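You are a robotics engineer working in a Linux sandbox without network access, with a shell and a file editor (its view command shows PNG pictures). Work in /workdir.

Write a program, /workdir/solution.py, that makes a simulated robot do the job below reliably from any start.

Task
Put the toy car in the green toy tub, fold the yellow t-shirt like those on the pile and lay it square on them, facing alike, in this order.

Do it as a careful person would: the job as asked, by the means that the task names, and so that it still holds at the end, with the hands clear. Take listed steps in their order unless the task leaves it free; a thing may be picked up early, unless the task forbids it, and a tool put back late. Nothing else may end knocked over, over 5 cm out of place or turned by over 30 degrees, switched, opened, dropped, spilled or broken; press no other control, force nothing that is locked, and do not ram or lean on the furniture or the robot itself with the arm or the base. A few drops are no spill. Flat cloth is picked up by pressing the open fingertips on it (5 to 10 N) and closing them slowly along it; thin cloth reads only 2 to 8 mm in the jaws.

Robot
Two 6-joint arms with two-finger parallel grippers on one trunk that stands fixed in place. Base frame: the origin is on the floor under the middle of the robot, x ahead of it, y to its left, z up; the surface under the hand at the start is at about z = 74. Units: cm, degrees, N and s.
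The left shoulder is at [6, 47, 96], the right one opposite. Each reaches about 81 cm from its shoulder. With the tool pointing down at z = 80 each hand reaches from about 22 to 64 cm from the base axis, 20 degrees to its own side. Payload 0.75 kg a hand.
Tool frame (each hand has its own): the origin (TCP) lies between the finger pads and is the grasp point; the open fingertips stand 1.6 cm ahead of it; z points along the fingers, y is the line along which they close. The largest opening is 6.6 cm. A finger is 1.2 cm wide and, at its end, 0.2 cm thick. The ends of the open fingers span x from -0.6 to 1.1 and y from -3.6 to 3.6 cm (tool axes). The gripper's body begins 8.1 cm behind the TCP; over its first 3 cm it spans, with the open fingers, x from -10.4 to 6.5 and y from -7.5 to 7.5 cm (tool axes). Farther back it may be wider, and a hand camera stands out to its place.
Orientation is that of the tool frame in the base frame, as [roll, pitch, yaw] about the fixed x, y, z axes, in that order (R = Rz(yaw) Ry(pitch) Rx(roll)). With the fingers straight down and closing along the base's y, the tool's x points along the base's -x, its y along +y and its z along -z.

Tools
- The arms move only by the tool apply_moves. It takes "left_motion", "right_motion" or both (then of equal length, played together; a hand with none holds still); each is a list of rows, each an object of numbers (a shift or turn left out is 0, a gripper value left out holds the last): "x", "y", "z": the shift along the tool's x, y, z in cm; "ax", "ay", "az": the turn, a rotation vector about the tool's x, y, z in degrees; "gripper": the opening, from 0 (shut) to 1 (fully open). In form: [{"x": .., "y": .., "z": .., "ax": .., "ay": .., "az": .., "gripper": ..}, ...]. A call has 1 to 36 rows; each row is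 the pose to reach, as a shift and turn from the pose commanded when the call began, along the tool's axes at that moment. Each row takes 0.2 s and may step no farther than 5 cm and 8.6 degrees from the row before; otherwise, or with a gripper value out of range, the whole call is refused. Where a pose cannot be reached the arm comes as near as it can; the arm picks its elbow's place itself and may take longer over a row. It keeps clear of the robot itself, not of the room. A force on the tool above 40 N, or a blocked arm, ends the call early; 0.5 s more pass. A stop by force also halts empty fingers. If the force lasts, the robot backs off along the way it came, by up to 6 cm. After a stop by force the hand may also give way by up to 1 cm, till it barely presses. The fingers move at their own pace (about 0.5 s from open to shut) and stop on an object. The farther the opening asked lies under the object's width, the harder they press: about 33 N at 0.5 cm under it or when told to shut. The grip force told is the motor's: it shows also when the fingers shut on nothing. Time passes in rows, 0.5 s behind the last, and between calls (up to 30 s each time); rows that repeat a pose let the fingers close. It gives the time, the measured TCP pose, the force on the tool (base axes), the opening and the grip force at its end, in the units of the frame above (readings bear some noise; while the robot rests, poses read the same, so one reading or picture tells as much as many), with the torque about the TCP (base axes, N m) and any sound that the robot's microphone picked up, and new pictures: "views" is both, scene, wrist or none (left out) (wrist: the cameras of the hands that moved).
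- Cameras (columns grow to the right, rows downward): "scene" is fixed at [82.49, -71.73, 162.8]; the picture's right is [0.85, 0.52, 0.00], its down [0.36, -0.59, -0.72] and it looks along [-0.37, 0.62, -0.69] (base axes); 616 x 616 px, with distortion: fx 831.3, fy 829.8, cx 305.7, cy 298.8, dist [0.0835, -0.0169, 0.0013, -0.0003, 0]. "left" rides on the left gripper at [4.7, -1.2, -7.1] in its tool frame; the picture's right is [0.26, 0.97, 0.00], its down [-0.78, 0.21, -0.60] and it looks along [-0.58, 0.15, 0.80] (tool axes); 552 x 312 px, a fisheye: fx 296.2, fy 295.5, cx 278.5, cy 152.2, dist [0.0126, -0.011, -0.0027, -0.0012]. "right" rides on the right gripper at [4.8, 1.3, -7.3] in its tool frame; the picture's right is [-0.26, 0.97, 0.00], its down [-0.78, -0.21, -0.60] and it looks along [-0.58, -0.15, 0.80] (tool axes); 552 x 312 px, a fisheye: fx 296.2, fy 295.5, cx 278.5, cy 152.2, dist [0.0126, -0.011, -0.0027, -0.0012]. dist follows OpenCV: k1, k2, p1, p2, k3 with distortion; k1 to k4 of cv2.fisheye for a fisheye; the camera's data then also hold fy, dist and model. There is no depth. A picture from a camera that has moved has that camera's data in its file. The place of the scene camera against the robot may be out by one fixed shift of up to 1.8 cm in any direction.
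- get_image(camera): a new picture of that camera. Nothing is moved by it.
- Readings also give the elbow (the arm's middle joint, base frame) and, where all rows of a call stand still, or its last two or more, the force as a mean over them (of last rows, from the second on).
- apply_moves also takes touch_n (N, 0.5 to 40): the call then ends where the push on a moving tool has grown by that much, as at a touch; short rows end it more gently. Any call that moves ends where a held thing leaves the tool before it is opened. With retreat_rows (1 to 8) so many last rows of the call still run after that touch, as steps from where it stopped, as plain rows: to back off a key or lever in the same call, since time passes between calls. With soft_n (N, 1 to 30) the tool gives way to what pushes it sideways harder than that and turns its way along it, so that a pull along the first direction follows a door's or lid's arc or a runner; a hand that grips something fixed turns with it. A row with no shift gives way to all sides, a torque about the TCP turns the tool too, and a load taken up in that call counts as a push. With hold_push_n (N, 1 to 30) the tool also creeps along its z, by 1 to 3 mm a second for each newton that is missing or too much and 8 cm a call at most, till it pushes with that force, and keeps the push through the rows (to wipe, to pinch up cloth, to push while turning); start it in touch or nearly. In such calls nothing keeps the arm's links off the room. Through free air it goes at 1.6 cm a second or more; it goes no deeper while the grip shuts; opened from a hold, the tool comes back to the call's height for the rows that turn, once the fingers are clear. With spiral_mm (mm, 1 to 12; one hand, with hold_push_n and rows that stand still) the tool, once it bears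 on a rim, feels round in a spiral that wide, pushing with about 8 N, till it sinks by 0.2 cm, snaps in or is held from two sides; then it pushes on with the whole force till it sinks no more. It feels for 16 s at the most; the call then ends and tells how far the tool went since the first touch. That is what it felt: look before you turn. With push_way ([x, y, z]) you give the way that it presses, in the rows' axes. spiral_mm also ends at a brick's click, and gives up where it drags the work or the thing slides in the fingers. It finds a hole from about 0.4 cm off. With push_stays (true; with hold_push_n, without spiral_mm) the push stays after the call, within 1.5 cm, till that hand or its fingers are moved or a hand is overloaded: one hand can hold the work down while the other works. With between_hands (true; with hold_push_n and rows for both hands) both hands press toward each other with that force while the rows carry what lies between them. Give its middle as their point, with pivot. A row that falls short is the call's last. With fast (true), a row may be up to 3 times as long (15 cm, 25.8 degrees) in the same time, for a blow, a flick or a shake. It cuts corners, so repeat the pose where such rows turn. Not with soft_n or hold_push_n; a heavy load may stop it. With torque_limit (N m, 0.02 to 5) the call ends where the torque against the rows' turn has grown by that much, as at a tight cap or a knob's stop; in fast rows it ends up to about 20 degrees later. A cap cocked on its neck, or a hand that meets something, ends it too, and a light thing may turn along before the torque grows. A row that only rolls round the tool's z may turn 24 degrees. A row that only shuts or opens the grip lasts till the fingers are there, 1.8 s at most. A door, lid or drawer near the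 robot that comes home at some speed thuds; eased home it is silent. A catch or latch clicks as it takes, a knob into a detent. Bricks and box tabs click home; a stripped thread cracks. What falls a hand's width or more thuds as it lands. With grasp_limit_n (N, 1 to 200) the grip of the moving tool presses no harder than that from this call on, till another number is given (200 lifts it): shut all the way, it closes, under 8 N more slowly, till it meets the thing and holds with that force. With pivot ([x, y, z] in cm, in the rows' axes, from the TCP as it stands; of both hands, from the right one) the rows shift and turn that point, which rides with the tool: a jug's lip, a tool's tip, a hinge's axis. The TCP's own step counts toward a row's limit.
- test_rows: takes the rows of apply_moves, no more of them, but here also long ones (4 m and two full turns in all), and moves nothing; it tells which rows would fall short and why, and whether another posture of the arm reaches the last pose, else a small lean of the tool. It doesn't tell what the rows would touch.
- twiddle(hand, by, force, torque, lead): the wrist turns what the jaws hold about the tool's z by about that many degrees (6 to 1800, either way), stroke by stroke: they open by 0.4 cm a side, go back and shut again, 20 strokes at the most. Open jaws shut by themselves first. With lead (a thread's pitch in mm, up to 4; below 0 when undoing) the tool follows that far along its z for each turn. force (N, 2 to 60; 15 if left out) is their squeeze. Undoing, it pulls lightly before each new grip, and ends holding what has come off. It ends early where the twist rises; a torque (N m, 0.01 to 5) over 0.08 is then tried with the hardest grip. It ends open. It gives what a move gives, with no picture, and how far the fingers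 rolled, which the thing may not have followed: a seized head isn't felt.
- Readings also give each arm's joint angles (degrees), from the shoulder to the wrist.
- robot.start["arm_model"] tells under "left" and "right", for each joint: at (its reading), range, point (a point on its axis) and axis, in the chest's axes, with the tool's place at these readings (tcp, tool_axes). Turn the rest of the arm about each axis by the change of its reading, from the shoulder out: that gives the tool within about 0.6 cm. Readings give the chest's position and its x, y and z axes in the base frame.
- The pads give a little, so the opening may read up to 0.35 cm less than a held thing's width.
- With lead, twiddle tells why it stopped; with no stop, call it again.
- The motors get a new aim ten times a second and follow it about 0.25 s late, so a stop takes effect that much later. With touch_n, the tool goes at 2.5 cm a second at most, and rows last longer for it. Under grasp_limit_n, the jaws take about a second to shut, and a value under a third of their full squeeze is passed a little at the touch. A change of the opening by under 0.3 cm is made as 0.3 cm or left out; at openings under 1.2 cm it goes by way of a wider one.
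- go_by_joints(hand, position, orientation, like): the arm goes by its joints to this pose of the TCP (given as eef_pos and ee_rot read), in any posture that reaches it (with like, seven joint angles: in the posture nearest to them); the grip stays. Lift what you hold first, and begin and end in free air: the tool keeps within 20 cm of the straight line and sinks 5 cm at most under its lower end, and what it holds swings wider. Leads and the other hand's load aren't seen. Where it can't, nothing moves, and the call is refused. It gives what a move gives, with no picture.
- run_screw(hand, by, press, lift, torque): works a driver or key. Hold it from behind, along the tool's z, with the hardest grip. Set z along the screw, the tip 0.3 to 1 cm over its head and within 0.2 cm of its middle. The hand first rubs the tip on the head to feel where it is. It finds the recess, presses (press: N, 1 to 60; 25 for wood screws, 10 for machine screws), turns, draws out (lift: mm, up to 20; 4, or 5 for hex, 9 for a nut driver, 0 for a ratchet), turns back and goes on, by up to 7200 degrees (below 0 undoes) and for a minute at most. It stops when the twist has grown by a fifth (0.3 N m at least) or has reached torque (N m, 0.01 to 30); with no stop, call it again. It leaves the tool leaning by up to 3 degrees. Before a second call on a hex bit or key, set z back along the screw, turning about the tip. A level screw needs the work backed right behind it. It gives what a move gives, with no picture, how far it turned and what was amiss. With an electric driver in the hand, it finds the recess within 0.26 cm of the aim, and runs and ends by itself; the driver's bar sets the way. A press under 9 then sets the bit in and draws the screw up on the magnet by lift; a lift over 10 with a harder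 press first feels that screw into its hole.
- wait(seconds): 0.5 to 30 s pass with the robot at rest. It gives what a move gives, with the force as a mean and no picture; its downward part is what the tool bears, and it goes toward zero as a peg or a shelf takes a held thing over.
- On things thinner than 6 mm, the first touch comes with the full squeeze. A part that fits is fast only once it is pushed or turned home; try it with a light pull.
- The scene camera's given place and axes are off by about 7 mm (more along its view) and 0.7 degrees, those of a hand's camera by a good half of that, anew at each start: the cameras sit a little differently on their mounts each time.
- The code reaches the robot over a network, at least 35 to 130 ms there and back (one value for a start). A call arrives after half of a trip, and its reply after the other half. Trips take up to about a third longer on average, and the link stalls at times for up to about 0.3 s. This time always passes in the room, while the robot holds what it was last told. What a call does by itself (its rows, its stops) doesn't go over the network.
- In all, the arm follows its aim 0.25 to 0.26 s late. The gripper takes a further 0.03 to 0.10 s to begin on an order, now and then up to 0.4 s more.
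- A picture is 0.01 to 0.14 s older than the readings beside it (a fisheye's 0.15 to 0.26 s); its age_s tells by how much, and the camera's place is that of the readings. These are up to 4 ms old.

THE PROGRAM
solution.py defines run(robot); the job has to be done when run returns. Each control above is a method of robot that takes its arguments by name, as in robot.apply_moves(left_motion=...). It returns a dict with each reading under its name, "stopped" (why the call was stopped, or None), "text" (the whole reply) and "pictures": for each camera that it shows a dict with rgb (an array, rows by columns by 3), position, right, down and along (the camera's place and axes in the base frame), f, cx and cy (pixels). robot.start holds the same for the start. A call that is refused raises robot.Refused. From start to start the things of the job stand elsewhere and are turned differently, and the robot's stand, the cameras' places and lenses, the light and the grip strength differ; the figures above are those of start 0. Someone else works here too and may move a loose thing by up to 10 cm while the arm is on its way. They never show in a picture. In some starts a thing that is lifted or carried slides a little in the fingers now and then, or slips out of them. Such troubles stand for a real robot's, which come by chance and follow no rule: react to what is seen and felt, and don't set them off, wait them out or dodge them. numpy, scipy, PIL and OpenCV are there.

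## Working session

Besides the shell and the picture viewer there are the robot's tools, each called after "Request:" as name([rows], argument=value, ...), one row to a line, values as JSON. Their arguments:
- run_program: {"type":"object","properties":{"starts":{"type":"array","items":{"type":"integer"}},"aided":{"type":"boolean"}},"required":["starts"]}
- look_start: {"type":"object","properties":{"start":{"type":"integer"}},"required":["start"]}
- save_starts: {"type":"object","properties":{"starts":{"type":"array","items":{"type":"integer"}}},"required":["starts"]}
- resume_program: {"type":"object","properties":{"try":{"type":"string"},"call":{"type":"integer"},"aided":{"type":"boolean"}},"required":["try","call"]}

Start 0 reads:
time: 0.0
left_eef_pos: [33.41, 11.53, 101.05]
left_ee_rot: [178.9, -0.8, 179.7]
left_force: [0.0, 0.2, -0.1]
left_moment: [-0.04, -0.01, 0.04]
left_opening: 6.59
left_grasp_force: 0.0
left_joint angles: [52.3, 18.9, 0.0, 73.9, 0.0, 88.6, 52.0]
left_elbow: [15.38, 34.9, 122.48]
right_eef_pos: [36.18, -20.84, 103.08]
right_ee_rot: [-179.3, -0.9, -179.8]
right_force: [1.2, -0.1, 0.0]
right_moment: [0.01, 0.04, 0.0]
right_opening: 6.59
right_grasp_force: 0.0
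right_joint angles: [40.9, 8.7, 0.0, 84.6, 0.1, 87.9, 40.6]
right_elbow: [13.9, -40.2, 124.8]
chest position: [0.01, -0.0, 96.01]
chest axes: [[1.0, 0.0, 0.0], [0.0, 1.0, 0.0], [0.0, 0.0, 1.0]]
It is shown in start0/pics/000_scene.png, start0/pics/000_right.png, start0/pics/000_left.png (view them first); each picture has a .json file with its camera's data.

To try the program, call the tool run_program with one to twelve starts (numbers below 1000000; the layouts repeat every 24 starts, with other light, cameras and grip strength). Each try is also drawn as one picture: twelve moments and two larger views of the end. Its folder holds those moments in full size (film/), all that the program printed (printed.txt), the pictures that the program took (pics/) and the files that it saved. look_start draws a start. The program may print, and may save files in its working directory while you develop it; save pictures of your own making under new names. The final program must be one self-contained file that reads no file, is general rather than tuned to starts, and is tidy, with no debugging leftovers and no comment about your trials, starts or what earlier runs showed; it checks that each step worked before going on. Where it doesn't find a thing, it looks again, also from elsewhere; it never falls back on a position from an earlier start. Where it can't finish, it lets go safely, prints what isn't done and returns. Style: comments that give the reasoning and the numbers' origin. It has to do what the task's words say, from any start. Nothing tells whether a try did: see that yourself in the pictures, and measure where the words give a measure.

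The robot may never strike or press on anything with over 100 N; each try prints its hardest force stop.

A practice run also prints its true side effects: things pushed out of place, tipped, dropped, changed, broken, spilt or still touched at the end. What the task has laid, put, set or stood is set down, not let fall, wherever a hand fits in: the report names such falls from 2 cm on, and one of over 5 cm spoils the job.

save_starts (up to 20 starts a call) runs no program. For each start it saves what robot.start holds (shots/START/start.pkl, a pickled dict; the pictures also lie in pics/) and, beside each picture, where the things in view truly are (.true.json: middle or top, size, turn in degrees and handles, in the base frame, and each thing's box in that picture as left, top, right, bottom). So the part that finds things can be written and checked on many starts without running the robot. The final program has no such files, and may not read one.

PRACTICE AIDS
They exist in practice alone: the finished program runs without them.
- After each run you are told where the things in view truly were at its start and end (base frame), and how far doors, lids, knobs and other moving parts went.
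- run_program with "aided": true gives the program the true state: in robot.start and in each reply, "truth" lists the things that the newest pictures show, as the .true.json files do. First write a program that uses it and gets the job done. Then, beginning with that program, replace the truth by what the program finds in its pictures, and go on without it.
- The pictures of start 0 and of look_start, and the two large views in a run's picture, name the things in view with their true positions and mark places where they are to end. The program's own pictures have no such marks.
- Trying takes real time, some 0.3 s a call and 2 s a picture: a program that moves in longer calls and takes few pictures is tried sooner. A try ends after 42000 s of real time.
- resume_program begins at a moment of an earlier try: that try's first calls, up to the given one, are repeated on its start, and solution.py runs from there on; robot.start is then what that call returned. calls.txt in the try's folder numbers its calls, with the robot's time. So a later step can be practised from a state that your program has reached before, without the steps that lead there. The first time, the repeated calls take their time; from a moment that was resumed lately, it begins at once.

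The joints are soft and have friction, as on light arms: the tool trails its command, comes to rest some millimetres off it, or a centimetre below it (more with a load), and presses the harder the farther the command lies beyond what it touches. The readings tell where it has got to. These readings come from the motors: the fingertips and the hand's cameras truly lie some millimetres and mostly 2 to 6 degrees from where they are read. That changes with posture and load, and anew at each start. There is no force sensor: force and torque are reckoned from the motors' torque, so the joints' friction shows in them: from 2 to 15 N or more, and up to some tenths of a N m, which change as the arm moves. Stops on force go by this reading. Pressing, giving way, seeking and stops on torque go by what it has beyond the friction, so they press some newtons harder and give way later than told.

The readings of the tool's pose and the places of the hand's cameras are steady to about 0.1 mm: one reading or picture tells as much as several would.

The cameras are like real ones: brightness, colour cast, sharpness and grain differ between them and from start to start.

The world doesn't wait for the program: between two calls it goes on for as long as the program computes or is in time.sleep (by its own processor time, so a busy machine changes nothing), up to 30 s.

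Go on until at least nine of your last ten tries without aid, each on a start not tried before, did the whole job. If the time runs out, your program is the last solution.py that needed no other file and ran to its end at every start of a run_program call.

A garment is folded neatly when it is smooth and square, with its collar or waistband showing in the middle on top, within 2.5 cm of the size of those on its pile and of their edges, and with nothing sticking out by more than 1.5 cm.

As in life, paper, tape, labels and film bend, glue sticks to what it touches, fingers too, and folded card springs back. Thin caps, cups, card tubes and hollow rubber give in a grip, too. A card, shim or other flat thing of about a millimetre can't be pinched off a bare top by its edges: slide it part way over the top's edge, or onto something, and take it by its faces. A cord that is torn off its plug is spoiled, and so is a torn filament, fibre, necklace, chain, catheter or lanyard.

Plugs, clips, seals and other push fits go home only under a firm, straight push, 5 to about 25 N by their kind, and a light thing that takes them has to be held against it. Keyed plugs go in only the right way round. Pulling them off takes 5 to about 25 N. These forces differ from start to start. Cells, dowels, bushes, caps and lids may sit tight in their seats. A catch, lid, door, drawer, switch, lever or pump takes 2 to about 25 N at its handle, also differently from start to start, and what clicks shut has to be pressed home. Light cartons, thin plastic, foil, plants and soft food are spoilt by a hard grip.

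```bash
cd /workdir; ls -laR . | head -50; cat start0/pics/*.json; nproc; free -g; python3 -V; python3 -c "import cv2, scipy, numpy; print(cv2.__version__, scipy.__version__, numpy.__version__)"; pip list 2>/dev/null
```

```text
.:
total 16
drwxr-xr-x  4 agent agent 4096 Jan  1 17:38 .
drwxr-xr-x 22 root  root  4096 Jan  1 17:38 ..
drwxr-xr-x  2 agent agent 4096 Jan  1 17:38 pics
drwxr-xr-x  3 agent agent 4096 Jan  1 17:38 start0

./pics:
total 8
drwxr-xr-x 2 agent agent 4096 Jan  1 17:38 .
drwxr-xr-x 4 agent agent 4096 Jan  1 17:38 ..

./start0:
total 12
drwxr-xr-x 3 agent agent 4096 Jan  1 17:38 .
drwxr-xr-x 4 agent agent 4096 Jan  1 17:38 ..
drwxr-xr-x 2 agent agent 4096 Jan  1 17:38 pics

./start0/pics:
total 1020
drwxr-xr-x 2 agent agent   4096 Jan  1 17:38 .
drwxr-xr-x 3 agent agent   4096 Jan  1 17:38 ..
-rw-r--r-- 1 agent agent    272 Jan  1  1970 000_left.json
-rw-r--r-- 1 agent agent 240715 Jan  1  1970 000_left.png
-rw-r--r-- 1 agent agent    276 Jan  1  1970 000_right.json
-rw-r--r-- 1 agent agent 227814 Jan  1  1970 000_right.png
-rw-r--r-- 1 agent agent    274 Jan  1  1970 000_scene.json
-rw-r--r-- 1 agent agent 549299 Jan  1  1970 000_scene.png
{"position": [28.88, 10.09, 108.2], "right": [-0.2494, 0.9681, 0.0226], "down": [0.7857, 0.1886, 0.5892], "along": [0.5661, 0.1646, -0.8077], "f": 296.2, "cx": 278.5, "cy": 152.2, "fy": 295.5, "dist": [0.0126, -0.011, -0.0027, -0.0012], "model": "fisheye", "age_s": 0.248}{"position": [31.48, -19.47, 110.41], "right": [0.2548, 0.9669, -0.0155], "down": [0.7857, -0.1977, 0.5862], "along": [0.5637, -0.1615, -0.8101], "f": 296.2, "cx": 278.5, "cy": 152.2, "fy": 295.5, "dist": [0.0126, -0.011, -0.0027, -0.0012], "model": "fisheye", "age_s": 0.204}{"position": [82.49, -71.73, 162.8], "right": [0.8543, 0.5198, 0.0], "down":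 [0.3607, -0.5928, -0.7201], "along": [-0.3743, 0.6152, -0.6939], "f": 831.3, "cx": 305.7, "cy": 298.8, "fy": 829.8, "dist": [0.0835, -0.0169, 0.0013, -0.0003, 0], "model": "radial", "age_s": 0.121}2
               total        used        free      shared  buff/cache   available
Mem:               3           0           3           0           0           3
Swap:              0           0           0
Python 3.13.15
4.12.0 1.16.1 2.3.5
```

View /workdir/start0/pics/000_scene.png

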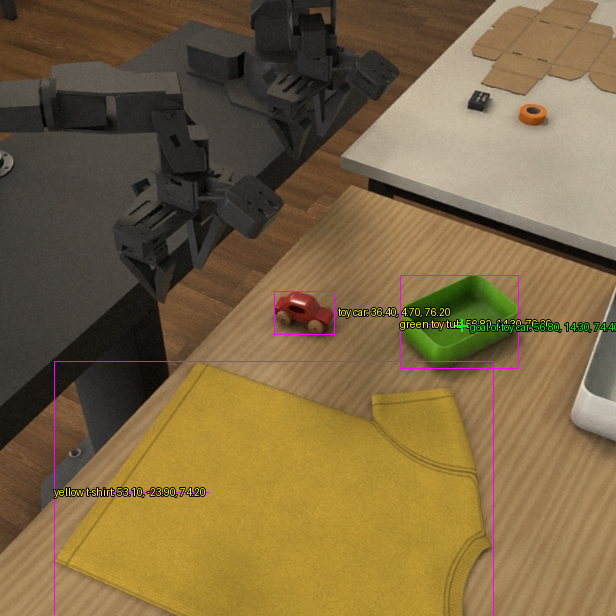

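View /workdir/start0/pics/000_left.png

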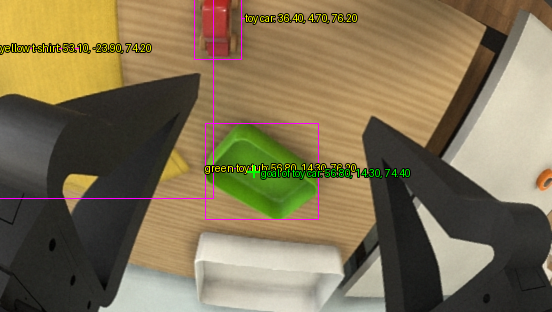

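View /workdir/start0/pics/000_right.png

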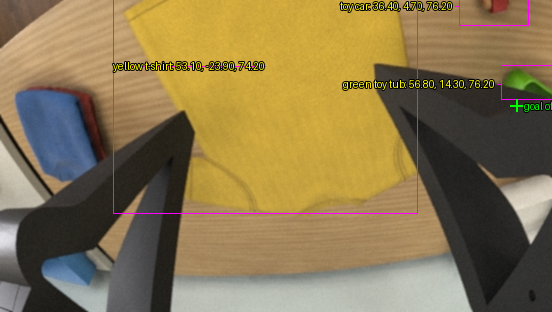

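Request:
save_starts(starts=[0,1,2,3,4,5,6,7,8,9,10,11,12,13,14,15,16,17,18,19])

```text
shots/0: start.pkl, pics/000_scene.true.json, pics/000_right.true.json, pics/000_left.true.json
shots/1: start.pkl, pics/000_scene.true.json, pics/000_right.true.json, pics/000_left.true.json
shots/2: start.pkl, pics/000_scene.true.json, pics/000_right.true.json, pics/000_left.true.json
shots/3: start.pkl, pics/000_scene.true.json, pics/000_right.true.json, pics/000_left.true.json
shots/4: start.pkl, pics/000_scene.true.json, pics/000_right.true.json, pics/000_left.true.json
shots/5: start.pkl, pics/000_scene.true.json, pics/000_right.true.json, pics/000_left.true.json
shots/6: start.pkl, pics/000_scene.true.json, pics/000_right.true.json, pics/000_left.true.json
shots/7: start.pkl, pics/000_scene.true.json, pics/000_right.true.json, pics/000_left.true.json
shots/8: start.pkl, pics/000_scene.true.json, pics/000_right.true.json, pics/000_left.true.json
shots/9: start.pkl, pics/000_scene.true.json, pics/000_right.true.json, pics/000_left.true.json
shots/10: start.pkl, pics/000_scene.true.json, pics/000_right.true.json, pics/000_left.true.json
shots/11: start.pkl, pics/000_scene.true.json, pics/000_right.true.json, pics/000_left.true.json
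shots/12: start.pkl, pics/000_scene.true.json, pics/000_right.true.json, pics/000_left.true.json
shots/13: start.pkl, pics/000_scene.true.json, pics/000_right.true.json, pics/000_left.true.json
shots/14: start.pkl, pics/000_scene.true.json, pics/000_right.true.json, pics/000_left.true.json
shots/15: start.pkl, pics/000_scene.true.json, pics/000_right.true.json, pics/000_left.true.json
shots/16: start.pkl, pics/000_scene.true.json, pics/000_right.true.json, pics/000_left.true.json
shots/17: start.pkl, pics/000_scene.true.json, pics/000_right.true.json, pics/000_left.true.json
shots/18: start.pkl, pics/000_scene.true.json, pics/000_right.true.json, pics/000_left.true.json
shots/19: start.pkl, pics/000_scene.true.json, pics/000_right.true.json, pics/000_left.true.json
```

```bash
cd /workdir; ls -R shots | head -40; cat shots/0/pics/*.true.json
```

```text
shots:
0
1
10
11
12
13
14
15
16
17
18
19
2
3
4
5
6
7
8
9

shots/0:
pics
start.pkl

shots/0/pics:
000_left.json
000_left.png
000_left.true.json
000_right.json
000_right.png
000_right.true.json
000_scene.json
000_scene.png
000_scene.true.json

shots/1:
pics
start.pkl
{"time_s": 0.0, "things": [{"name": "toy car", "centre": [36.4, 4.7, 76.2], "size": [8.8, 4.3, 4.3], "yaw": 9.0, "tilt": 0, "foot_top_z": [74.0, 78.3], "box": [194, -17, 241, 59]}, {"name": "toy tub", "top": [56.8, 14.3, 74.4], "size": [14.4, 9.4], "yaw": -116.0}, {"name": "yellow t-shirt", "centre": [53.1, -23.9, 74.2], "corners": [[28.1, -10.2, 74.2], [32.2, -43.3, 74.2], [67.6, -47.6, 74.3], [61.4, 2.5, 74.3]], "top_z": 74.8, "own_corners": [[32.2, -43.3, 74.2], [28.1, -10.2, 74.2], [61.4, 2.5, 74.3], [67.6, -47.6, 74.3]], "lies_open": 1.0, "neck": [73.2, -21.5, 74.2], "box": [-53, -106, 213, 198]}, {"name": "green toy tub", "centre": [56.8, 14.3, 76.2], "size":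 [15.0, 10.0, 4.5], "yaw": -116.0, "tilt": 0, "foot_top_z": [74.0, 78.5], "box": [205, 123, 318, 219]}]}{"time_s": 0.0, "things": [{"name": "toy car", "centre": [36.4, 4.7, 76.2], "size": [8.8, 4.3, 4.3], "yaw": 9.0, "tilt": 0, "foot_top_z": [74.0, 78.3], "box": [459, -66, 528, 25]}, {"name": "toy tub", "top": [56.8, 14.3, 74.4], "size": [14.4, 9.4], "yaw": -116.0}, {"name": "yellow t-shirt", "centre": [53.1, -23.9, 74.2], "corners": [[28.1, -10.2, 74.2], [32.2, -43.3, 74.2], [67.6, -47.6, 74.3], [61.4, 2.5, 74.3]], "top_z": 74.8, "own_corners": [[32.2, -43.3, 74.2], [28.1, -10.2, 74.2], [61.4, 2.5, 74.3], [67.6, -47.6, 74.3]], "lies_open": 1.0, "neck": [73.2, -21.5, 74.2], "box": [113, -83, 417, 213]}, {"name": "green toy tub", "centre": [56.8, 14.3, 76.2], "size": [15.0, 10.0, 4.5], "yaw": -116.0, "tilt": 0, "foot_top_z": [74.0, 78.5], "box": [501, 65, 558, 99]}]}{"time_s": 0.0, "things": [{"name": "toy car", "centre": [36.4, 4.7, 76.2], "size": [8.8, 4.3, 4.3], "yaw": 9.0, "tilt": 0, "foot_top_z": [74.0, 78.3], "box": [274, 291, 334, 334]}, {"name": "toy tub", "top": [56.8, 14.3, 74.4], "size": [14.4, 9.4], "yaw": -116.0}, {"name": "yellow t-shirt", "centre": [53.1, -23.9, 74.2], "corners": [[28.1, -10.2, 74.2], [32.2, -43.3, 74.2], [67.6, -47.6, 74.3], [61.4, 2.5, 74.3]], "top_z": 74.8, "own_corners": [[32.2, -43.3, 74.2], [28.1, -10.2, 74.2], [61.4, 2.5, 74.3], [67.6, -47.6, 74.3]], "lies_open": 1.0, "neck": [73.2, -21.5, 74.2], "box": [54, 361, 493, 619]}, {"name": "green toy tub", "centre": [56.8, 14.3, 76.2], "size": [15.0, 10.0, 4.5], "yaw": -116.0, "tilt": 0, "foot_top_z": [74.0, 78.5], "box": [400, 275, 518, 368]}]}
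```

Request:
save_starts(starts=[20,21,22,23,24,25,26,27])

```text
shots/20: start.pkl, pics/000_scene.true.json, pics/000_right.true.json, pics/000_left.true.json
shots/21: start.pkl, pics/000_scene.true.json, pics/000_right.true.json, pics/000_left.true.json
shots/22: start.pkl, pics/000_scene.true.json, pics/000_right.true.json, pics/000_left.true.json
shots/23: start.pkl, pics/000_scene.true.json, pics/000_right.true.json, pics/000_left.true.json
shots/24: start.pkl, pics/000_scene.true.json, pics/000_right.true.json, pics/000_left.true.json
shots/25: start.pkl, pics/000_scene.true.json, pics/000_right.true.json, pics/000_left.true.json
shots/26: start.pkl, pics/000_scene.true.json, pics/000_right.true.json, pics/000_left.true.json
shots/27: start.pkl, pics/000_scene.true.json, pics/000_right.true.json, pics/000_left.true.json
```

```bash
cd /workdir; mkdir -p dev; cat > dev/mont.py <<'E'
import pickle, numpy as np, cv2, json, sys
def tile(s):
    st=pickle.load(open(f'shots/{s}/start.pkl','rb'))
    p=st['pictures']
    sc=p['scene']['rgb']; l=p['left']['rgb']; r=p['right']['rgb']
    w=np.vstack([l,r]); w=cv2.resize(w,(int(w.shape[1]*616/w.shape[0]),616))
    t=np.hstack([sc,w]).copy()
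    cv2.putText(t,str(s),(5,30),0,1,(255,0,0),2)
    return cv2.resize(t,None,fx=.7,fy=.7,interpolation=cv2.INTER_AREA)
for k in range(3):
    ts=[tile(s) for s in range(k*8,k*8+8)]
    im=np.vstack([np.hstack(ts[i:i+2]) for i in range(0,8,2)])
    cv2.imwrite(f'dev/m{k}.jpg',im[...,::-1])
E
python3 -c "
import pickle
st=pickle.load(open('shots/0/start.pkl','rb'))
for k,v in st.items():
    if k=='pictures':
        for c,p in v.items(): print(c,{a:(b if a!='rgb' else b.shape) for a,b in p.items()})
    else: print(k,repr(v))
"
```

```text
stopped None
text 'time: 0.0\nleft_eef_pos: [33.41, 11.53, 101.05]\nleft_ee_rot: [178.9, -0.8, 179.7]\nleft_force: [0.0, 0.2, -0.1]\nleft_moment: [-0.04, -0.01, 0.04]\nleft_opening: 6.59\nleft_grasp_force: 0.0\nleft_joint angles: [52.3, 18.9, 0.0, 73.9, 0.0, 88.6, 52.0]\nleft_elbow: [15.38, 34.9, 122.48]\nright_eef_pos: [36.18, -20.84, 103.08]\nright_ee_rot: [-179.3, -0.9, -179.8]\nright_force: [1.2, -0.1, 0.0]\nright_moment: [0.01, 0.04, 0.0]\nright_opening: 6.59\nright_grasp_force: 0.0\nright_joint angles: [40.9, 8.7, 0.0, 84.6, 0.1, 87.9, 40.6]\nright_elbow: [13.9, -40.2, 124.8]\nchest position: [0.01, -0.0, 96.01]\nchest axes: [[1.0, 0.0, 0.0], [0.0, 1.0, 0.0], [0.0, 0.0, 1.0]]'
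time 0.0
left_eef_pos [33.41, 11.53, 101.05]
left_ee_rot [178.9, -0.8, 179.7]
left_force [0.0, 0.2, -0.1]
left_moment [-0.04, -0.01, 0.04]
left_opening 6.59
left_grasp_force 0.0
left_joint angles [52.3, 18.9, 0.0, 73.9, 0.0, 88.6, 52.0]
left_elbow [15.38, 34.9, 122.48]
right_eef_pos [36.18, -20.84, 103.08]
right_ee_rot [-179.3, -0.9, -179.8]
right_force [1.2, -0.1, 0.0]
right_moment [0.01, 0.04, 0.0]
right_opening 6.59
right_grasp_force 0.0
right_joint angles [40.9, 8.7, 0.0, 84.6, 0.1, 87.9, 40.6]
right_elbow [13.9, -40.2, 124.8]
chest position [0.01, -0.0, 96.01]
chest axes [[1.0, 0.0, 0.0], [0.0, 1.0, 0.0], [0.0, 0.0, 1.0]]
scene {'position': array([ 82.49, -71.73, 162.8 ]), 'right': array([0.8543, 0.5198, 0.    ]), 'down': array([ 0.3607, -0.5928, -0.7201]), 'along': array([-0.3743,  0.6152, -0.6939]), 'f': 831.3, 'cx': 305.7, 'cy': 298.8, 'fy': 829.8, 'dist': array([ 0.0835, -0.0169,  0.0013, -0.0003,  0.    ]), 'model': 'radial', 'age_s': 0.121, 'rgb': (616, 616, 3)}
right {'position': array([ 31.48, -19.47, 110.41]), 'right': array([ 0.2548,  0.9669, -0.0155]), 'down': array([ 0.7857, -0.1977,  0.5862]), 'along': array([ 0.5637, -0.1615, -0.8101]), 'f': 296.2, 'cx': 278.5, 'cy': 152.2, 'fy': 295.5, 'dist': array([ 0.0126, -0.011 , -0.0027, -0.0012]), 'model': 'fisheye', 'age_s': 0.204, 'rgb': (312, 552, 3)}
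left {'position': array([ 28.88,  10.09, 108.2 ]), 'right': array([-0.2494,  0.9681,  0.0226]), 'down': array([0.7857, 0.1886, 0.5892]), 'along': array([ 0.5661,  0.1646, -0.8077]), 'f': 296.2, 'cx': 278.5, 'cy': 152.2, 'fy': 295.5, 'dist': array([ 0.0126, -0.011 , -0.0027, -0.0012]), 'model': 'fisheye', 'age_s': 0.248, 'rgb': (312, 552, 3)}
arm_model {'left': {'at': [52.3, 18.88, 0.0, 73.89, 0.03, 88.6, 51.97], 'range': [[-175.0, 175.0], [-104.0, 70.0], [0.0, 0.0], [2.0, 178.0], [-175.0, 175.0], [-105.0, 126.0], [-175.0, 175.0]], 'point': [[6.0, 47.0, -4.8], [6.0, 47.0, 0.0], [6.0, 47.0, 0.0], [15.38, 34.86, 26.46], [27.6, 19.05, 25.49], [33.7, 11.15, 25.01], [33.55, 11.34, 14.54]], 'axis': [[0.0, 0.0, -1.0], [0.7913, 0.6115, 0.0], [0.0, 0.0, 0.0], [0.7913, 0.6115, 0.0], [-0.6108, 0.7903, 0.0484], [0.7912, 0.6115, -0.0005], [0.0151, -0.0187, 0.9997]], 'slides': [False, False, False, False, False, False, False], 'tcp': [33.41, 11.52, 5.04], 'tool_axes': [[-0.9999, 0.0048, 0.0144], [0.0051, 0.9998, 0.0186], [-0.0143, 0.0187, -0.9997]]}, 'right': {'at': [40.86, 8.65, 0.0, 84.6, 0.11, 87.95, 40.63], 'range': [[-175.0, 175.0], [-104.0, 70.0], [0.0, 0.0], [2.0, 178.0], [-175.0, 175.0], [-105.0, 126.0], [-175.0, 175.0]], 'point': [[6.0, -47.0, -4.81], [6.0, -47.0, 0.0], [6.0, -47.0, 0.0], [13.87, -40.2, 28.76], [28.97, -27.13, 27.63], [36.52, -20.6, 27.06], [36.34, -20.73, 16.59]], 'axis': [[0.0, 0.0, 1.0], [-0.6543, 0.7563, 0.0], [0.0, 0.0, 0.0], [-0.6543, 0.7563, 0.0], [0.7551, 0.6532, -0.0567], [-0.6542, 0.7563, 0.002], [-0.0171, -0.0122, -0.9998]], 'slides': [False, False, False, False, False, False, False], 'tcp': [36.18, -20.84, 7.09], 'tool_axes': [[-0.9999, -0.0031, 0.0163], [-0.0033, 0.9999, -0.0121], [-0.0163, -0.0122, -0.9998]]}}
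```

```bash
cd /workdir; python3 dev/mont.py; python3 - <<'E'
import json,pickle
for s in range(28):
    T={}
    for c in ['scene','left','right']:
        for t in json.load(open(f'shots/{s}/pics/000_{c}.true.json'))['things']:
            T.setdefault(t['name'],(t,[]))[1].append(c[0])
    st=pickle.load(open(f'shots/{s}/start.pkl','rb'))
    print(s, st['pictures']['scene']['position'], st['left_eef_pos'], st['right_eef_pos'], st['chest position'])
    for n,(t,cs) in T.items():
        t=dict(t); t.pop('box',0); t.pop('name'); t.pop('corners',0); t.pop('tilt',0)
        if n=='toy tub': continue
        print('    ',n,''.join(cs),t)
E
```

```text
0 [ 82.49 -71.73 162.8 ] [33.41, 11.53, 101.05] [36.18, -20.84, 103.08] [0.01, -0.0, 96.01]
     toy car slr {'centre': [36.4, 4.7, 76.2], 'size': [8.8, 4.3, 4.3], 'yaw': 9.0, 'foot_top_z': [74.0, 78.3]}
     yellow t-shirt slr {'centre': [53.1, -23.9, 74.2], 'top_z': 74.8, 'own_corners': [[32.2, -43.3, 74.2], [28.1, -10.2, 74.2], [61.4, 2.5, 74.3], [67.6, -47.6, 74.3]], 'lies_open': 1.0, 'neck': [73.2, -21.5, 74.2]}
     green toy tub slr {'centre': [56.8, 14.3, 76.2], 'size': [15.0, 10.0, 4.5], 'yaw': -116.0, 'foot_top_z': [74.0, 78.5]}
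1 [ 52.6  -61.61 126.72] [32.0, 15.13, 102.74] [32.84, -12.9, 104.32] [-0.01, 0.02, 95.99]
     toy car slr {'centre': [44.7, 14.8, 76.2], 'size': [8.8, 4.3, 4.3], 'yaw': -85.0, 'foot_top_z': [74.0, 78.3]}
     yellow t-shirt slr {'centre': [57.1, -18.2, 74.2], 'top_z': 74.8, 'own_corners': [[36.2, -37.6, 74.2], [32.1, -4.5, 74.2], [65.4, 8.2, 74.3], [71.6, -41.9, 74.3]], 'lies_open': 1.0, 'neck': [77.2, -15.8, 74.2]}
     green toy tub slr {'centre': [65.0, 18.6, 76.2], 'size': [15.0, 10.0, 4.5], 'yaw': -72.0, 'foot_top_z': [74.0, 78.5]}
2 [ 56.15  36.36 151.06] [27.93, 7.65, 107.06] [45.81, -28.52, 98.68] [0.01, 0.0, 96.0]
     toy car slr {'centre': [34.1, 5.4, 76.2], 'size': [8.8, 4.3, 4.3], 'yaw': 75.0, 'foot_top_z': [74.0, 78.3]}
     yellow t-shirt slr {'centre': [49.2, -24.7, 74.2], 'top_z': 74.8, 'own_corners': [[28.9, -44.7, 74.2], [23.8, -11.8, 74.2], [56.7, 2.0, 74.3], [64.5, -47.9, 74.3]], 'lies_open': 1.0, 'neck': [69.2, -21.6, 74.2]}
     green toy tub slr {'centre': [47.3, 14.6, 76.2], 'size': [15.0, 10.0, 4.5], 'yaw': -100.0, 'foot_top_z': [74.0, 78.5]}
3 [ 30.13  57.49 132.89] [28.83, 2.19, 103.98] [45.35, -29.0, 100.08] [0.01, 0.01, 96.0]
     toy car slr {'centre': [22.9, -3.1, 76.2], 'size': [8.8, 4.3, 4.3], 'yaw': -28.0, 'foot_top_z': [74.0, 78.3]}
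     yellow t-shirt slr {'centre': [48.1, -23.9, 74.2], 'top_z': 74.8, 'own_corners': [[27.2, -43.3, 74.2], [23.1, -10.2, 74.2], [56.4, 2.5, 74.3], [62.6, -47.6, 74.3]], 'lies_open': 1.0, 'neck': [68.2, -21.5, 74.2]}
     green toy tub slr {'centre': [43.2, 8.4, 76.2], 'size': [15.0, 10.0, 4.5], 'yaw': -88.0, 'foot_top_z': [74.0, 78.5]}
     folded blue t-shirt slr {'centre': [44.7, -66.3, 77.1], 'size': [18.9, 22.9, 2.1], 'yaw': -72.0, 'foot_top_z': [76.1, 78.2]}
     folded red t-shirt slr {'centre': [45.7, -65.2, 75.0], 'size': [18.9, 22.9, 2.1], 'yaw': -75.0, 'foot_top_z': [73.8, 76.2]}
4 [ 82.16  40.48 182.78] [33.75, 10.37, 99.24] [32.36, -14.19, 105.29] [-0.02, -0.01, 95.99]
     toy car slr {'centre': [31.1, 11.8, 76.2], 'size': [8.8, 4.3, 4.3], 'yaw': 154.0, 'foot_top_z': [74.0, 78.3]}
     yellow t-shirt slr {'centre': [53.1, -18.9, 74.2], 'top_z': 74.8, 'own_corners': [[32.2, -38.3, 74.2], [28.1, -5.2, 74.2], [61.4, 7.5, 74.3], [67.6, -42.6, 74.3]], 'lies_open': 1.0, 'neck': [73.2, -16.5, 74.2]}
     green toy tub slr {'centre': [48.1, 13.2, 76.2], 'size': [15.0, 10.0, 4.5], 'yaw': -100.0, 'foot_top_z': [74.0, 78.5]}
5 [ 67.21 -36.91 151.14] [37.09, 19.24, 99.78] [32.77, -13.07, 98.26] [0.01, 0.01, 95.99]
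     toy car slr {'centre': [46.3, 12.7, 76.2], 'size': [8.8, 4.3, 4.3], 'yaw': -65.0, 'foot_top_z': [74.0, 78.3]}
     yellow t-shirt slr {'centre': [58.1, -18.9, 74.2], 'top_z': 74.8, 'own_corners': [[37.2, -38.3, 74.2], [33.1, -5.2, 74.2], [66.4, 7.5, 74.3], [72.6, -42.6, 74.3]], 'lies_open': 1.0, 'neck': [78.2, -16.5, 74.2]}
     green toy tub slr {'centre': [64.2, 23.7, 76.2], 'size': [15.0, 10.0, 4.5], 'yaw': -94.0, 'foot_top_z': [74.0, 78.5]}
6 [ 51.5   59.63 128.47] [28.52, 4.85, 104.45] [36.7, -32.37, 103.08] [0.0, 0.0, 96.03]
     toy car slr {'centre': [37.2, 13.2, 76.2], 'size': [8.8, 4.3, 4.3], 'yaw': 60.0, 'foot_top_z': [74.0, 78.3]}
     yellow t-shirt slr {'centre': [58.8, -28.1, 74.2], 'top_z': 74.8, 'own_corners': [[37.8, -47.4, 74.2], [33.8, -14.4, 74.2], [67.2, -1.7, 74.3], [73.2, -51.8, 74.3]], 'lies_open': 1.0, 'neck': [78.9, -25.7, 74.2]}
     green toy tub slr {'centre': [49.0, -1.8, 76.2], 'size': [15.0, 10.0, 4.5], 'yaw': -93.0, 'foot_top_z': [74.0, 78.5]}
7 [ 81.16  36.96 146.07] [32.91, 12.82, 102.34] [31.76, -15.3, 102.67] [0.01, -0.01, 96.0]
     toy car slr {'centre': [36.6, 20.1, 76.2], 'size': [8.8, 4.3, 4.3], 'yaw': 141.0, 'foot_top_z': [74.0, 78.3]}
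     yellow t-shirt slr {'centre': [58.1, -18.9, 74.2], 'top_z': 74.8, 'own_corners': [[37.2, -38.3, 74.2], [33.1, -5.2, 74.2], [66.4, 7.5, 74.3], [72.6, -42.6, 74.3]], 'lies_open': 1.0, 'neck': [78.2, -16.5, 74.2]}
     green toy tub slr {'centre': [49.7, 20.3, 76.2], 'size': [15.0, 10.0, 4.5], 'yaw': -97.0, 'foot_top_z': [74.0, 78.5]}
8 [ 37.74  63.7  129.81] [34.41, 8.06, 103.51] [36.97, -19.4, 102.06] [-0.0, 0.0, 96.0]
     toy car slr {'centre': [29.4, 6.4, 76.2], 'size': [8.8, 4.3, 4.3], 'yaw': -46.0, 'foot_top_z': [74.0, 78.3]}
     yellow t-shirt slr {'centre': [48.1, -23.9, 74.2], 'top_z': 74.8, 'own_corners': [[27.2, -43.3, 74.2], [23.1, -10.2, 74.2], [56.4, 2.5, 74.3], [62.6, -47.5, 74.3]], 'lies_open': 1.0, 'neck': [68.2, -21.4, 74.2]}
     green toy tub slr {'centre': [48.9, 13.0, 76.2], 'size': [15.0, 10.0, 4.5], 'yaw': -103.0, 'foot_top_z': [74.0, 78.5]}
9 [ 68.6   48.94 138.93] [39.7, 12.64, 97.07] [26.59, -11.42, 107.41] [-0.01, -0.0, 96.01]
     toy car slr {'centre': [38.5, 17.3, 76.2], 'size': [8.8, 4.3, 4.3], 'yaw': -74.0, 'foot_top_z': [74.0, 78.3]}
     yellow t-shirt slr {'centre': [50.2, -24.7, 74.2], 'top_z': 74.8, 'own_corners': [[29.1, -43.9, 74.2], [25.3, -10.8, 74.2], [58.8, 1.6, 74.3], [64.4, -48.5, 74.3]], 'lies_open': 1.0, 'neck': [70.4, -22.5, 74.2]}
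     green toy tub slr {'centre': [56.8, 15.8, 76.2], 'size': [15.0, 10.0, 4.5], 'yaw': -86.0, 'foot_top_z': [74.0, 78.5]}
10 [ 32.74  46.7  152.98] [39.12, 14.56, 96.88] [34.69, -23.27, 98.85] [-0.0, -0.01, 95.98]
     toy car slr {'centre': [38.5, 15.0, 76.2], 'size': [8.8, 4.3, 4.3], 'yaw': -146.0, 'foot_top_z': [74.0, 78.3]}
     yellow t-shirt slr {'centre': [59.9, -24.9, 74.2], 'top_z': 74.8, 'own_corners': [[38.7, -44.0, 74.2], [35.1, -10.9, 74.2], [68.6, 1.4, 74.3], [74.1, -48.8, 74.3]], 'lies_open': 1.0, 'neck': [80.1, -22.7, 74.2]}
     green toy tub slr {'centre': [54.1, 12.2, 76.2], 'size': [15.0, 10.0, 4.5], 'yaw': -96.0, 'foot_top_z': [74.0, 78.5]}
11 [ -8.68 -36.95 136.44] [35.23, 1.37, 99.12] [35.37, -29.29, 103.42] [-0.0, 0.01, 96.0]
     toy car slr {'centre': [41.1, -6.3, 76.2], 'size': [8.8, 4.3, 4.3], 'yaw': 83.0, 'foot_top_z': [74.0, 78.3]}
     yellow t-shirt slr {'centre': [47.3, -30.1, 74.2], 'top_z': 74.8, 'own_corners': [[26.1, -49.2, 74.2], [22.5, -16.0, 74.2], [56.1, -3.8, 74.3], [61.4, -54.0, 74.3]], 'lies_open': 1.0, 'neck': [67.5, -28.0, 74.2]}
     green toy tub slr {'centre': [55.3, 9.3, 76.2], 'size': [15.0, 10.0, 4.5], 'yaw': -56.0, 'foot_top_z': [74.0, 78.5]}
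12 [ 71.83 -38.42 137.5 ] [30.83, 17.41, 106.44] [38.98, -14.56, 94.39] [-0.0, 0.0, 96.0]
     toy car slr {'centre': [36.8, 17.9, 76.2], 'size': [8.8, 4.3, 4.3], 'yaw': -102.0, 'foot_top_z': [74.0, 78.3]}
     yellow t-shirt slr {'centre': [48.1, -13.9, 74.2], 'top_z': 74.8, 'own_corners': [[27.2, -33.3, 74.2], [23.1, -0.2, 74.2], [56.4, 12.5, 74.3], [62.6, -37.6, 74.3]], 'lies_open': 1.0, 'neck': [68.2, -11.5, 74.2]}
     green toy tub slr {'centre': [49.9, 28.8, 76.2], 'size': [15.0, 10.0, 4.5], 'yaw': -71.0, 'foot_top_z': [74.0, 78.5]}
     folded blue t-shirt slr {'centre': [40.0, -51.6, 77.1], 'size': [18.9, 22.9, 2.1], 'yaw': -111.0, 'foot_top_z': [76.1, 78.2]}
     folded red t-shirt slr {'centre': [40.9, -51.2, 75.0], 'size': [18.9, 22.9, 2.1], 'yaw': -114.0, 'foot_top_z': [73.8, 76.2]}
13 [ 73.28  24.63 146.93] [33.53, 11.15, 99.11] [33.79, -24.53, 105.68] [0.02, -0.0, 96.01]
     toy car slr {'centre': [36.4, 13.4, 76.2], 'size': [8.8, 4.3, 4.3], 'yaw': 7.0, 'foot_top_z': [74.0, 78.3]}
     yellow t-shirt slr {'centre': [48.1, -23.9, 74.2], 'top_z': 74.8, 'own_corners': [[27.2, -43.3, 74.2], [23.1, -10.2, 74.2], [56.4, 2.5, 74.3], [62.6, -47.5, 74.3]], 'lies_open': 1.0, 'neck': [68.2, -21.4, 74.2]}
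     green toy tub slr {'centre': [49.7, 11.8, 76.2], 'size': [15.0, 10.0, 4.5], 'yaw': -99.0, 'foot_top_z': [74.0, 78.5]}
14 [ 73.24  37.58 146.1 ] [34.79, 6.21, 101.84] [38.15, -24.97, 104.45] [-0.02, 0.01, 95.99]
     toy car slr {'centre': [33.0, 9.9, 76.2], 'size': [8.8, 4.3, 4.3], 'yaw': 150.0, 'foot_top_z': [74.0, 78.3]}
     yellow t-shirt slr {'centre': [58.0, -24.0, 74.2], 'top_z': 74.8, 'own_corners': [[36.9, -43.2, 74.2], [33.1, -10.2, 74.2], [66.5, 2.4, 74.3], [72.3, -47.8, 74.3]], 'lies_open': 1.0, 'neck': [78.2, -21.7, 74.2]}
     green toy tub slr {'centre': [46.3, 10.5, 76.2], 'size': [15.0, 10.0, 4.5], 'yaw': -102.0, 'foot_top_z': [74.0, 78.5]}
15 [ 57.2   53.4  143.56] [27.43, 9.2, 105.48] [38.58, -15.81, 96.56] [0.0, -0.0, 95.99]
     toy car slr {'centre': [33.0, 16.2, 76.2], 'size': [8.8, 4.3, 4.3], 'yaw': 123.0, 'foot_top_z': [74.0, 78.3]}
     yellow t-shirt slr {'centre': [53.1, -18.9, 74.2], 'top_z': 74.8, 'own_corners': [[32.2, -38.3, 74.2], [28.1, -5.2, 74.2], [61.4, 7.5, 74.3], [67.6, -42.6, 74.3]], 'lies_open': 1.0, 'neck': [73.2, -16.5, 74.2]}
     green toy tub slr {'centre': [46.3, 15.7, 76.2], 'size': [15.0, 10.0, 4.5], 'yaw': -114.0, 'foot_top_z': [74.0, 78.5]}
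16 [ 50.85  54.93 133.77] [28.05, 7.09, 104.71] [39.88, -31.18, 99.81] [-0.02, 0.01, 95.99]
     toy car slr {'centre': [36.5, 7.2, 76.2], 'size': [8.8, 4.3, 4.3], 'yaw': 20.0, 'foot_top_z': [74.0, 78.3]}
     yellow t-shirt slr {'centre': [48.1, -28.9, 74.2], 'top_z': 74.8, 'own_corners': [[27.2, -48.3, 74.2], [23.1, -15.2, 74.2], [56.4, -2.5, 74.3], [62.6, -52.6, 74.3]], 'lies_open': 1.0, 'neck': [68.2, -26.5, 74.2]}
     folded blue t-shirt slr {'centre': [41.4, -64.3, 77.1], 'size': [18.9, 22.9, 2.1], 'yaw': -95.0, 'foot_top_z': [76.1, 78.2]}
     folded red t-shirt slr {'centre': [42.4, -64.5, 75.0], 'size': [18.9, 22.9, 2.1], 'yaw': -98.0, 'foot_top_z': [73.8, 76.2]}
     green toy tub slr {'centre': [56.4, 10.5, 76.2], 'size': [15.0, 10.0, 4.5], 'yaw': -89.0, 'foot_top_z': [74.0, 78.5]}
17 [ 85.57  31.15 139.49] [27.43, 9.43, 107.25] [39.7, -23.87, 97.34] [0.01, -0.0, 96.0]
     toy car slr {'centre': [36.5, 15.7, 76.2], 'size': [8.8, 4.3, 4.3], 'yaw': 119.0, 'foot_top_z': [74.0, 78.3]}
     yellow t-shirt slr {'centre': [55.7, -24.0, 74.2], 'top_z': 74.8, 'own_corners': [[36.0, -44.6, 74.2], [29.9, -11.9, 74.2], [62.3, 2.9, 74.3], [71.7, -46.7, 74.3]], 'lies_open': 1.0, 'neck': [75.6, -20.2, 74.2]}
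     green toy tub slr {'centre': [49.0, 10.8, 76.2], 'size': [15.0, 10.0, 4.5], 'yaw': -87.0, 'foot_top_z': [74.0, 78.5]}
18 [ 71.83 -41.91 142.7 ] [36.78, 19.77, 99.99] [32.6, -13.42, 98.55] [-0.01, -0.01, 96.01]
     toy car slr {'centre': [37.7, 12.3, 76.2], 'size': [8.8, 4.3, 4.3], 'yaw': -46.0, 'foot_top_z': [74.0, 78.3]}
     yellow t-shirt slr {'centre': [53.1, -18.9, 74.2], 'top_z': 74.8, 'own_corners': [[32.2, -38.3, 74.2], [28.1, -5.2, 74.2], [61.4, 7.5, 74.3], [67.6, -42.6, 74.3]], 'lies_open': 1.0, 'neck': [73.2, -16.5, 74.2]}
     green toy tub slr {'centre': [61.2, 23.3, 76.2], 'size': [15.0, 10.0, 4.5], 'yaw': -62.0, 'foot_top_z': [74.0, 78.5]}
19 [ 55.59 -43.25 151.57] [38.86, 15.36, 97.39] [35.38, -22.22, 105.65] [0.01, -0.02, 95.99]
     toy car slr {'centre': [33.2, 13.9, 76.2], 'size': [8.8, 4.3, 4.3], 'yaw': 155.0, 'foot_top_z': [74.0, 78.3]}
     yellow t-shirt slr {'centre': [54.5, -22.8, 74.2], 'top_z': 74.8, 'own_corners': [[33.4, -41.9, 74.2], [29.6, -8.9, 74.2], [63.1, 3.6, 74.3], [68.8, -46.6, 74.3]], 'lies_open': 1.0, 'neck': [74.7, -20.5, 74.2]}
     green toy tub slr {'centre': [56.4, 13.9, 76.2], 'size': [15.0, 10.0, 4.5], 'yaw': -86.0, 'foot_top_z': [74.0, 78.5]}
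20 [ 74.   -41.93 142.37] [31.91, 15.37, 106.24] [38.94, -14.81, 97.32] [0.02, -0.01, 95.99]
     toy car slr {'centre': [41.7, 21.5, 76.2], 'size': [8.8, 4.3, 4.3], 'yaw': -153.0, 'foot_top_z': [74.0, 78.3]}
     yellow t-shirt slr {'centre': [58.1, -18.9, 74.2], 'top_z': 74.8, 'own_corners': [[37.2, -38.3, 74.2], [33.1, -5.2, 74.2], [66.4, 7.5, 74.3], [72.6, -42.6, 74.3]], 'lies_open': 1.0, 'neck': [78.2, -16.5, 74.2]}
     green toy tub slr {'centre': [59.2, 24.4, 76.2], 'size': [15.0, 10.0, 4.5], 'yaw': -94.0, 'foot_top_z': [74.0, 78.5]}
21 [ 77.07  41.36 143.72] [36.82, 19.72, 102.4] [32.05, -14.86, 100.41] [0.0, -0.01, 96.0]
     toy car slr {'centre': [33.4, 9.0, 76.2], 'size': [8.8, 4.3, 4.3], 'yaw': 15.0, 'foot_top_z': [74.0, 78.3]}
     yellow t-shirt slr {'centre': [48.1, -13.9, 74.2], 'top_z': 74.8, 'own_corners': [[27.2, -33.3, 74.2], [23.1, -0.2, 74.2], [56.4, 12.5, 74.3], [62.6, -37.6, 74.3]], 'lies_open': 1.0, 'neck': [68.2, -11.5, 74.2]}
     green toy tub slr {'centre': [48.9, 27.4, 76.2], 'size': [15.0, 10.0, 4.5], 'yaw': -120.0, 'foot_top_z': [74.0, 78.5]}
22 [ 50.98  37.41 153.64] [28.36, 5.57, 105.63] [40.94, -33.03, 101.0] [0.01, 0.01, 96.01]
     toy car slr {'centre': [35.0, 0.7, 76.2], 'size': [8.8, 4.3, 4.3], 'yaw': -21.0, 'foot_top_z': [74.0, 78.3]}
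     yellow t-shirt slr {'centre': [53.1, -23.9, 74.2], 'top_z': 74.8, 'own_corners': [[32.2, -43.3, 74.2], [28.1, -10.2, 74.2], [61.4, 2.5, 74.3], [67.6, -47.6, 74.3]], 'lies_open': 1.0, 'neck': [73.2, -21.5, 74.2]}
     green toy tub slr {'centre': [57.2, 11.8, 76.2], 'size': [15.0, 10.0, 4.5], 'yaw': -91.0, 'foot_top_z': [74.0, 78.5]}
     folded blue t-shirt slr {'centre': [49.7, -69.2, 77.1], 'size': [18.9, 22.9, 2.1], 'yaw': -77.0, 'foot_top_z': [76.1, 78.2]}
23 [ 75.23  18.03 150.62] [34.97, 4.56, 102.08] [35.57, -21.87, 102.34] [0.01, -0.0, 96.01]
     toy car slr {'centre': [34.0, 2.9, 76.2], 'size': [8.8, 4.3, 4.3], 'yaw': 119.0, 'foot_top_z': [74.0, 78.3]}
     yellow t-shirt slr {'centre': [47.6, -24.0, 74.2], 'top_z': 74.8, 'own_corners': [[27.6, -44.3, 74.2], [22.0, -11.5, 74.2], [54.6, 2.8, 74.3], [63.2, -46.9, 74.3]], 'lies_open': 1.0, 'neck': [67.6, -20.5, 74.2]}
     green toy tub slr {'centre': [49.0, 14.5, 76.2], 'size': [15.0, 10.0, 4.5], 'yaw': -65.0, 'foot_top_z': [74.0, 78.5]}
24 [ 70.12  42.22 144.21] [34.55, 7.13, 98.13] [37.25, -18.78, 98.11] [0.01, 0.01, 96.03]
     toy car slr {'centre': [36.4, 4.7, 76.2], 'size': [8.8, 4.3, 4.3], 'yaw': 9.0, 'foot_top_z': [74.0, 78.3]}
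     yellow t-shirt slr {'centre': [53.1, -23.9, 74.2], 'top_z': 74.8, 'own_corners': [[32.2, -43.3, 74.2], [28.1, -10.2, 74.2], [61.4, 2.5, 74.3], [67.6, -47.6, 74.3]], 'lies_open': 1.0, 'neck': [73.2, -21.5, 74.2]}
     green toy tub slr {'centre': [56.8, 14.3, 76.2], 'size': [15.0, 10.0, 4.5], 'yaw': -116.0, 'foot_top_z': [74.0, 78.5]}
25 [ 90.38 -91.73 197.6 ] [36.9, 19.54, 99.32] [37.44, -18.26, 96.61] [-0.01, -0.02, 95.99]
     toy car slr {'centre': [44.7, 14.8, 76.2], 'size': [8.8, 4.3, 4.3], 'yaw': -85.0, 'foot_top_z': [74.0, 78.3]}
     yellow t-shirt slr {'centre': [57.1, -18.2, 74.2], 'top_z': 74.8, 'own_corners': [[36.2, -37.6, 74.2], [32.1, -4.5, 74.2], [65.4, 8.2, 74.3], [71.6, -41.8, 74.3]], 'lies_open': 1.0, 'neck': [77.2, -15.7, 74.2]}
     green toy tub slr {'centre': [65.0, 18.7, 76.2], 'size': [15.0, 10.0, 4.5], 'yaw': -72.0, 'foot_top_z': [74.0, 78.5]}
26 [ 76.8    2.92 153.01] [33.32, 11.81, 100.22] [36.43, -20.36, 99.59] [0.0, 0.0, 96.0]
     toy car slr {'centre': [34.1, 5.4, 76.2], 'size': [8.8, 4.3, 4.3], 'yaw': 75.0, 'foot_top_z': [74.0, 78.3]}
     yellow t-shirt slr {'centre': [49.2, -24.7, 74.2], 'top_z': 74.8, 'own_corners': [[28.9, -44.7, 74.2], [23.8, -11.8, 74.2], [56.7, 2.0, 74.3], [64.5, -47.9, 74.3]], 'lies_open': 1.0, 'neck': [69.2, -21.6, 74.2]}
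     green toy tub slr {'centre': [47.3, 14.6, 76.2], 'size': [15.0, 10.0, 4.5], 'yaw': -100.0, 'foot_top_z': [74.0, 78.5]}
27 [ 58.7   50.57 132.57] [28.6, 4.64, 106.53] [33.45, -25.15, 107.55] [0.0, -0.01, 96.01]
     toy car slr {'centre': [22.9, -3.1, 76.2], 'size': [8.8, 4.3, 4.3], 'yaw': -28.0, 'foot_top_z': [74.0, 78.3]}
     yellow t-shirt slr {'centre': [48.1, -23.9, 74.2], 'top_z': 74.8, 'own_corners': [[27.2, -43.3, 74.2], [23.1, -10.2, 74.2], [56.4, 2.5, 74.3], [62.6, -47.5, 74.3]], 'lies_open': 1.0, 'neck': [68.2, -21.4, 74.2]}
     green toy tub slr {'centre': [43.2, 8.4, 76.2], 'size': [15.0, 10.0, 4.5], 'yaw': -88.0, 'foot_top_z': [74.0, 78.5]}
```

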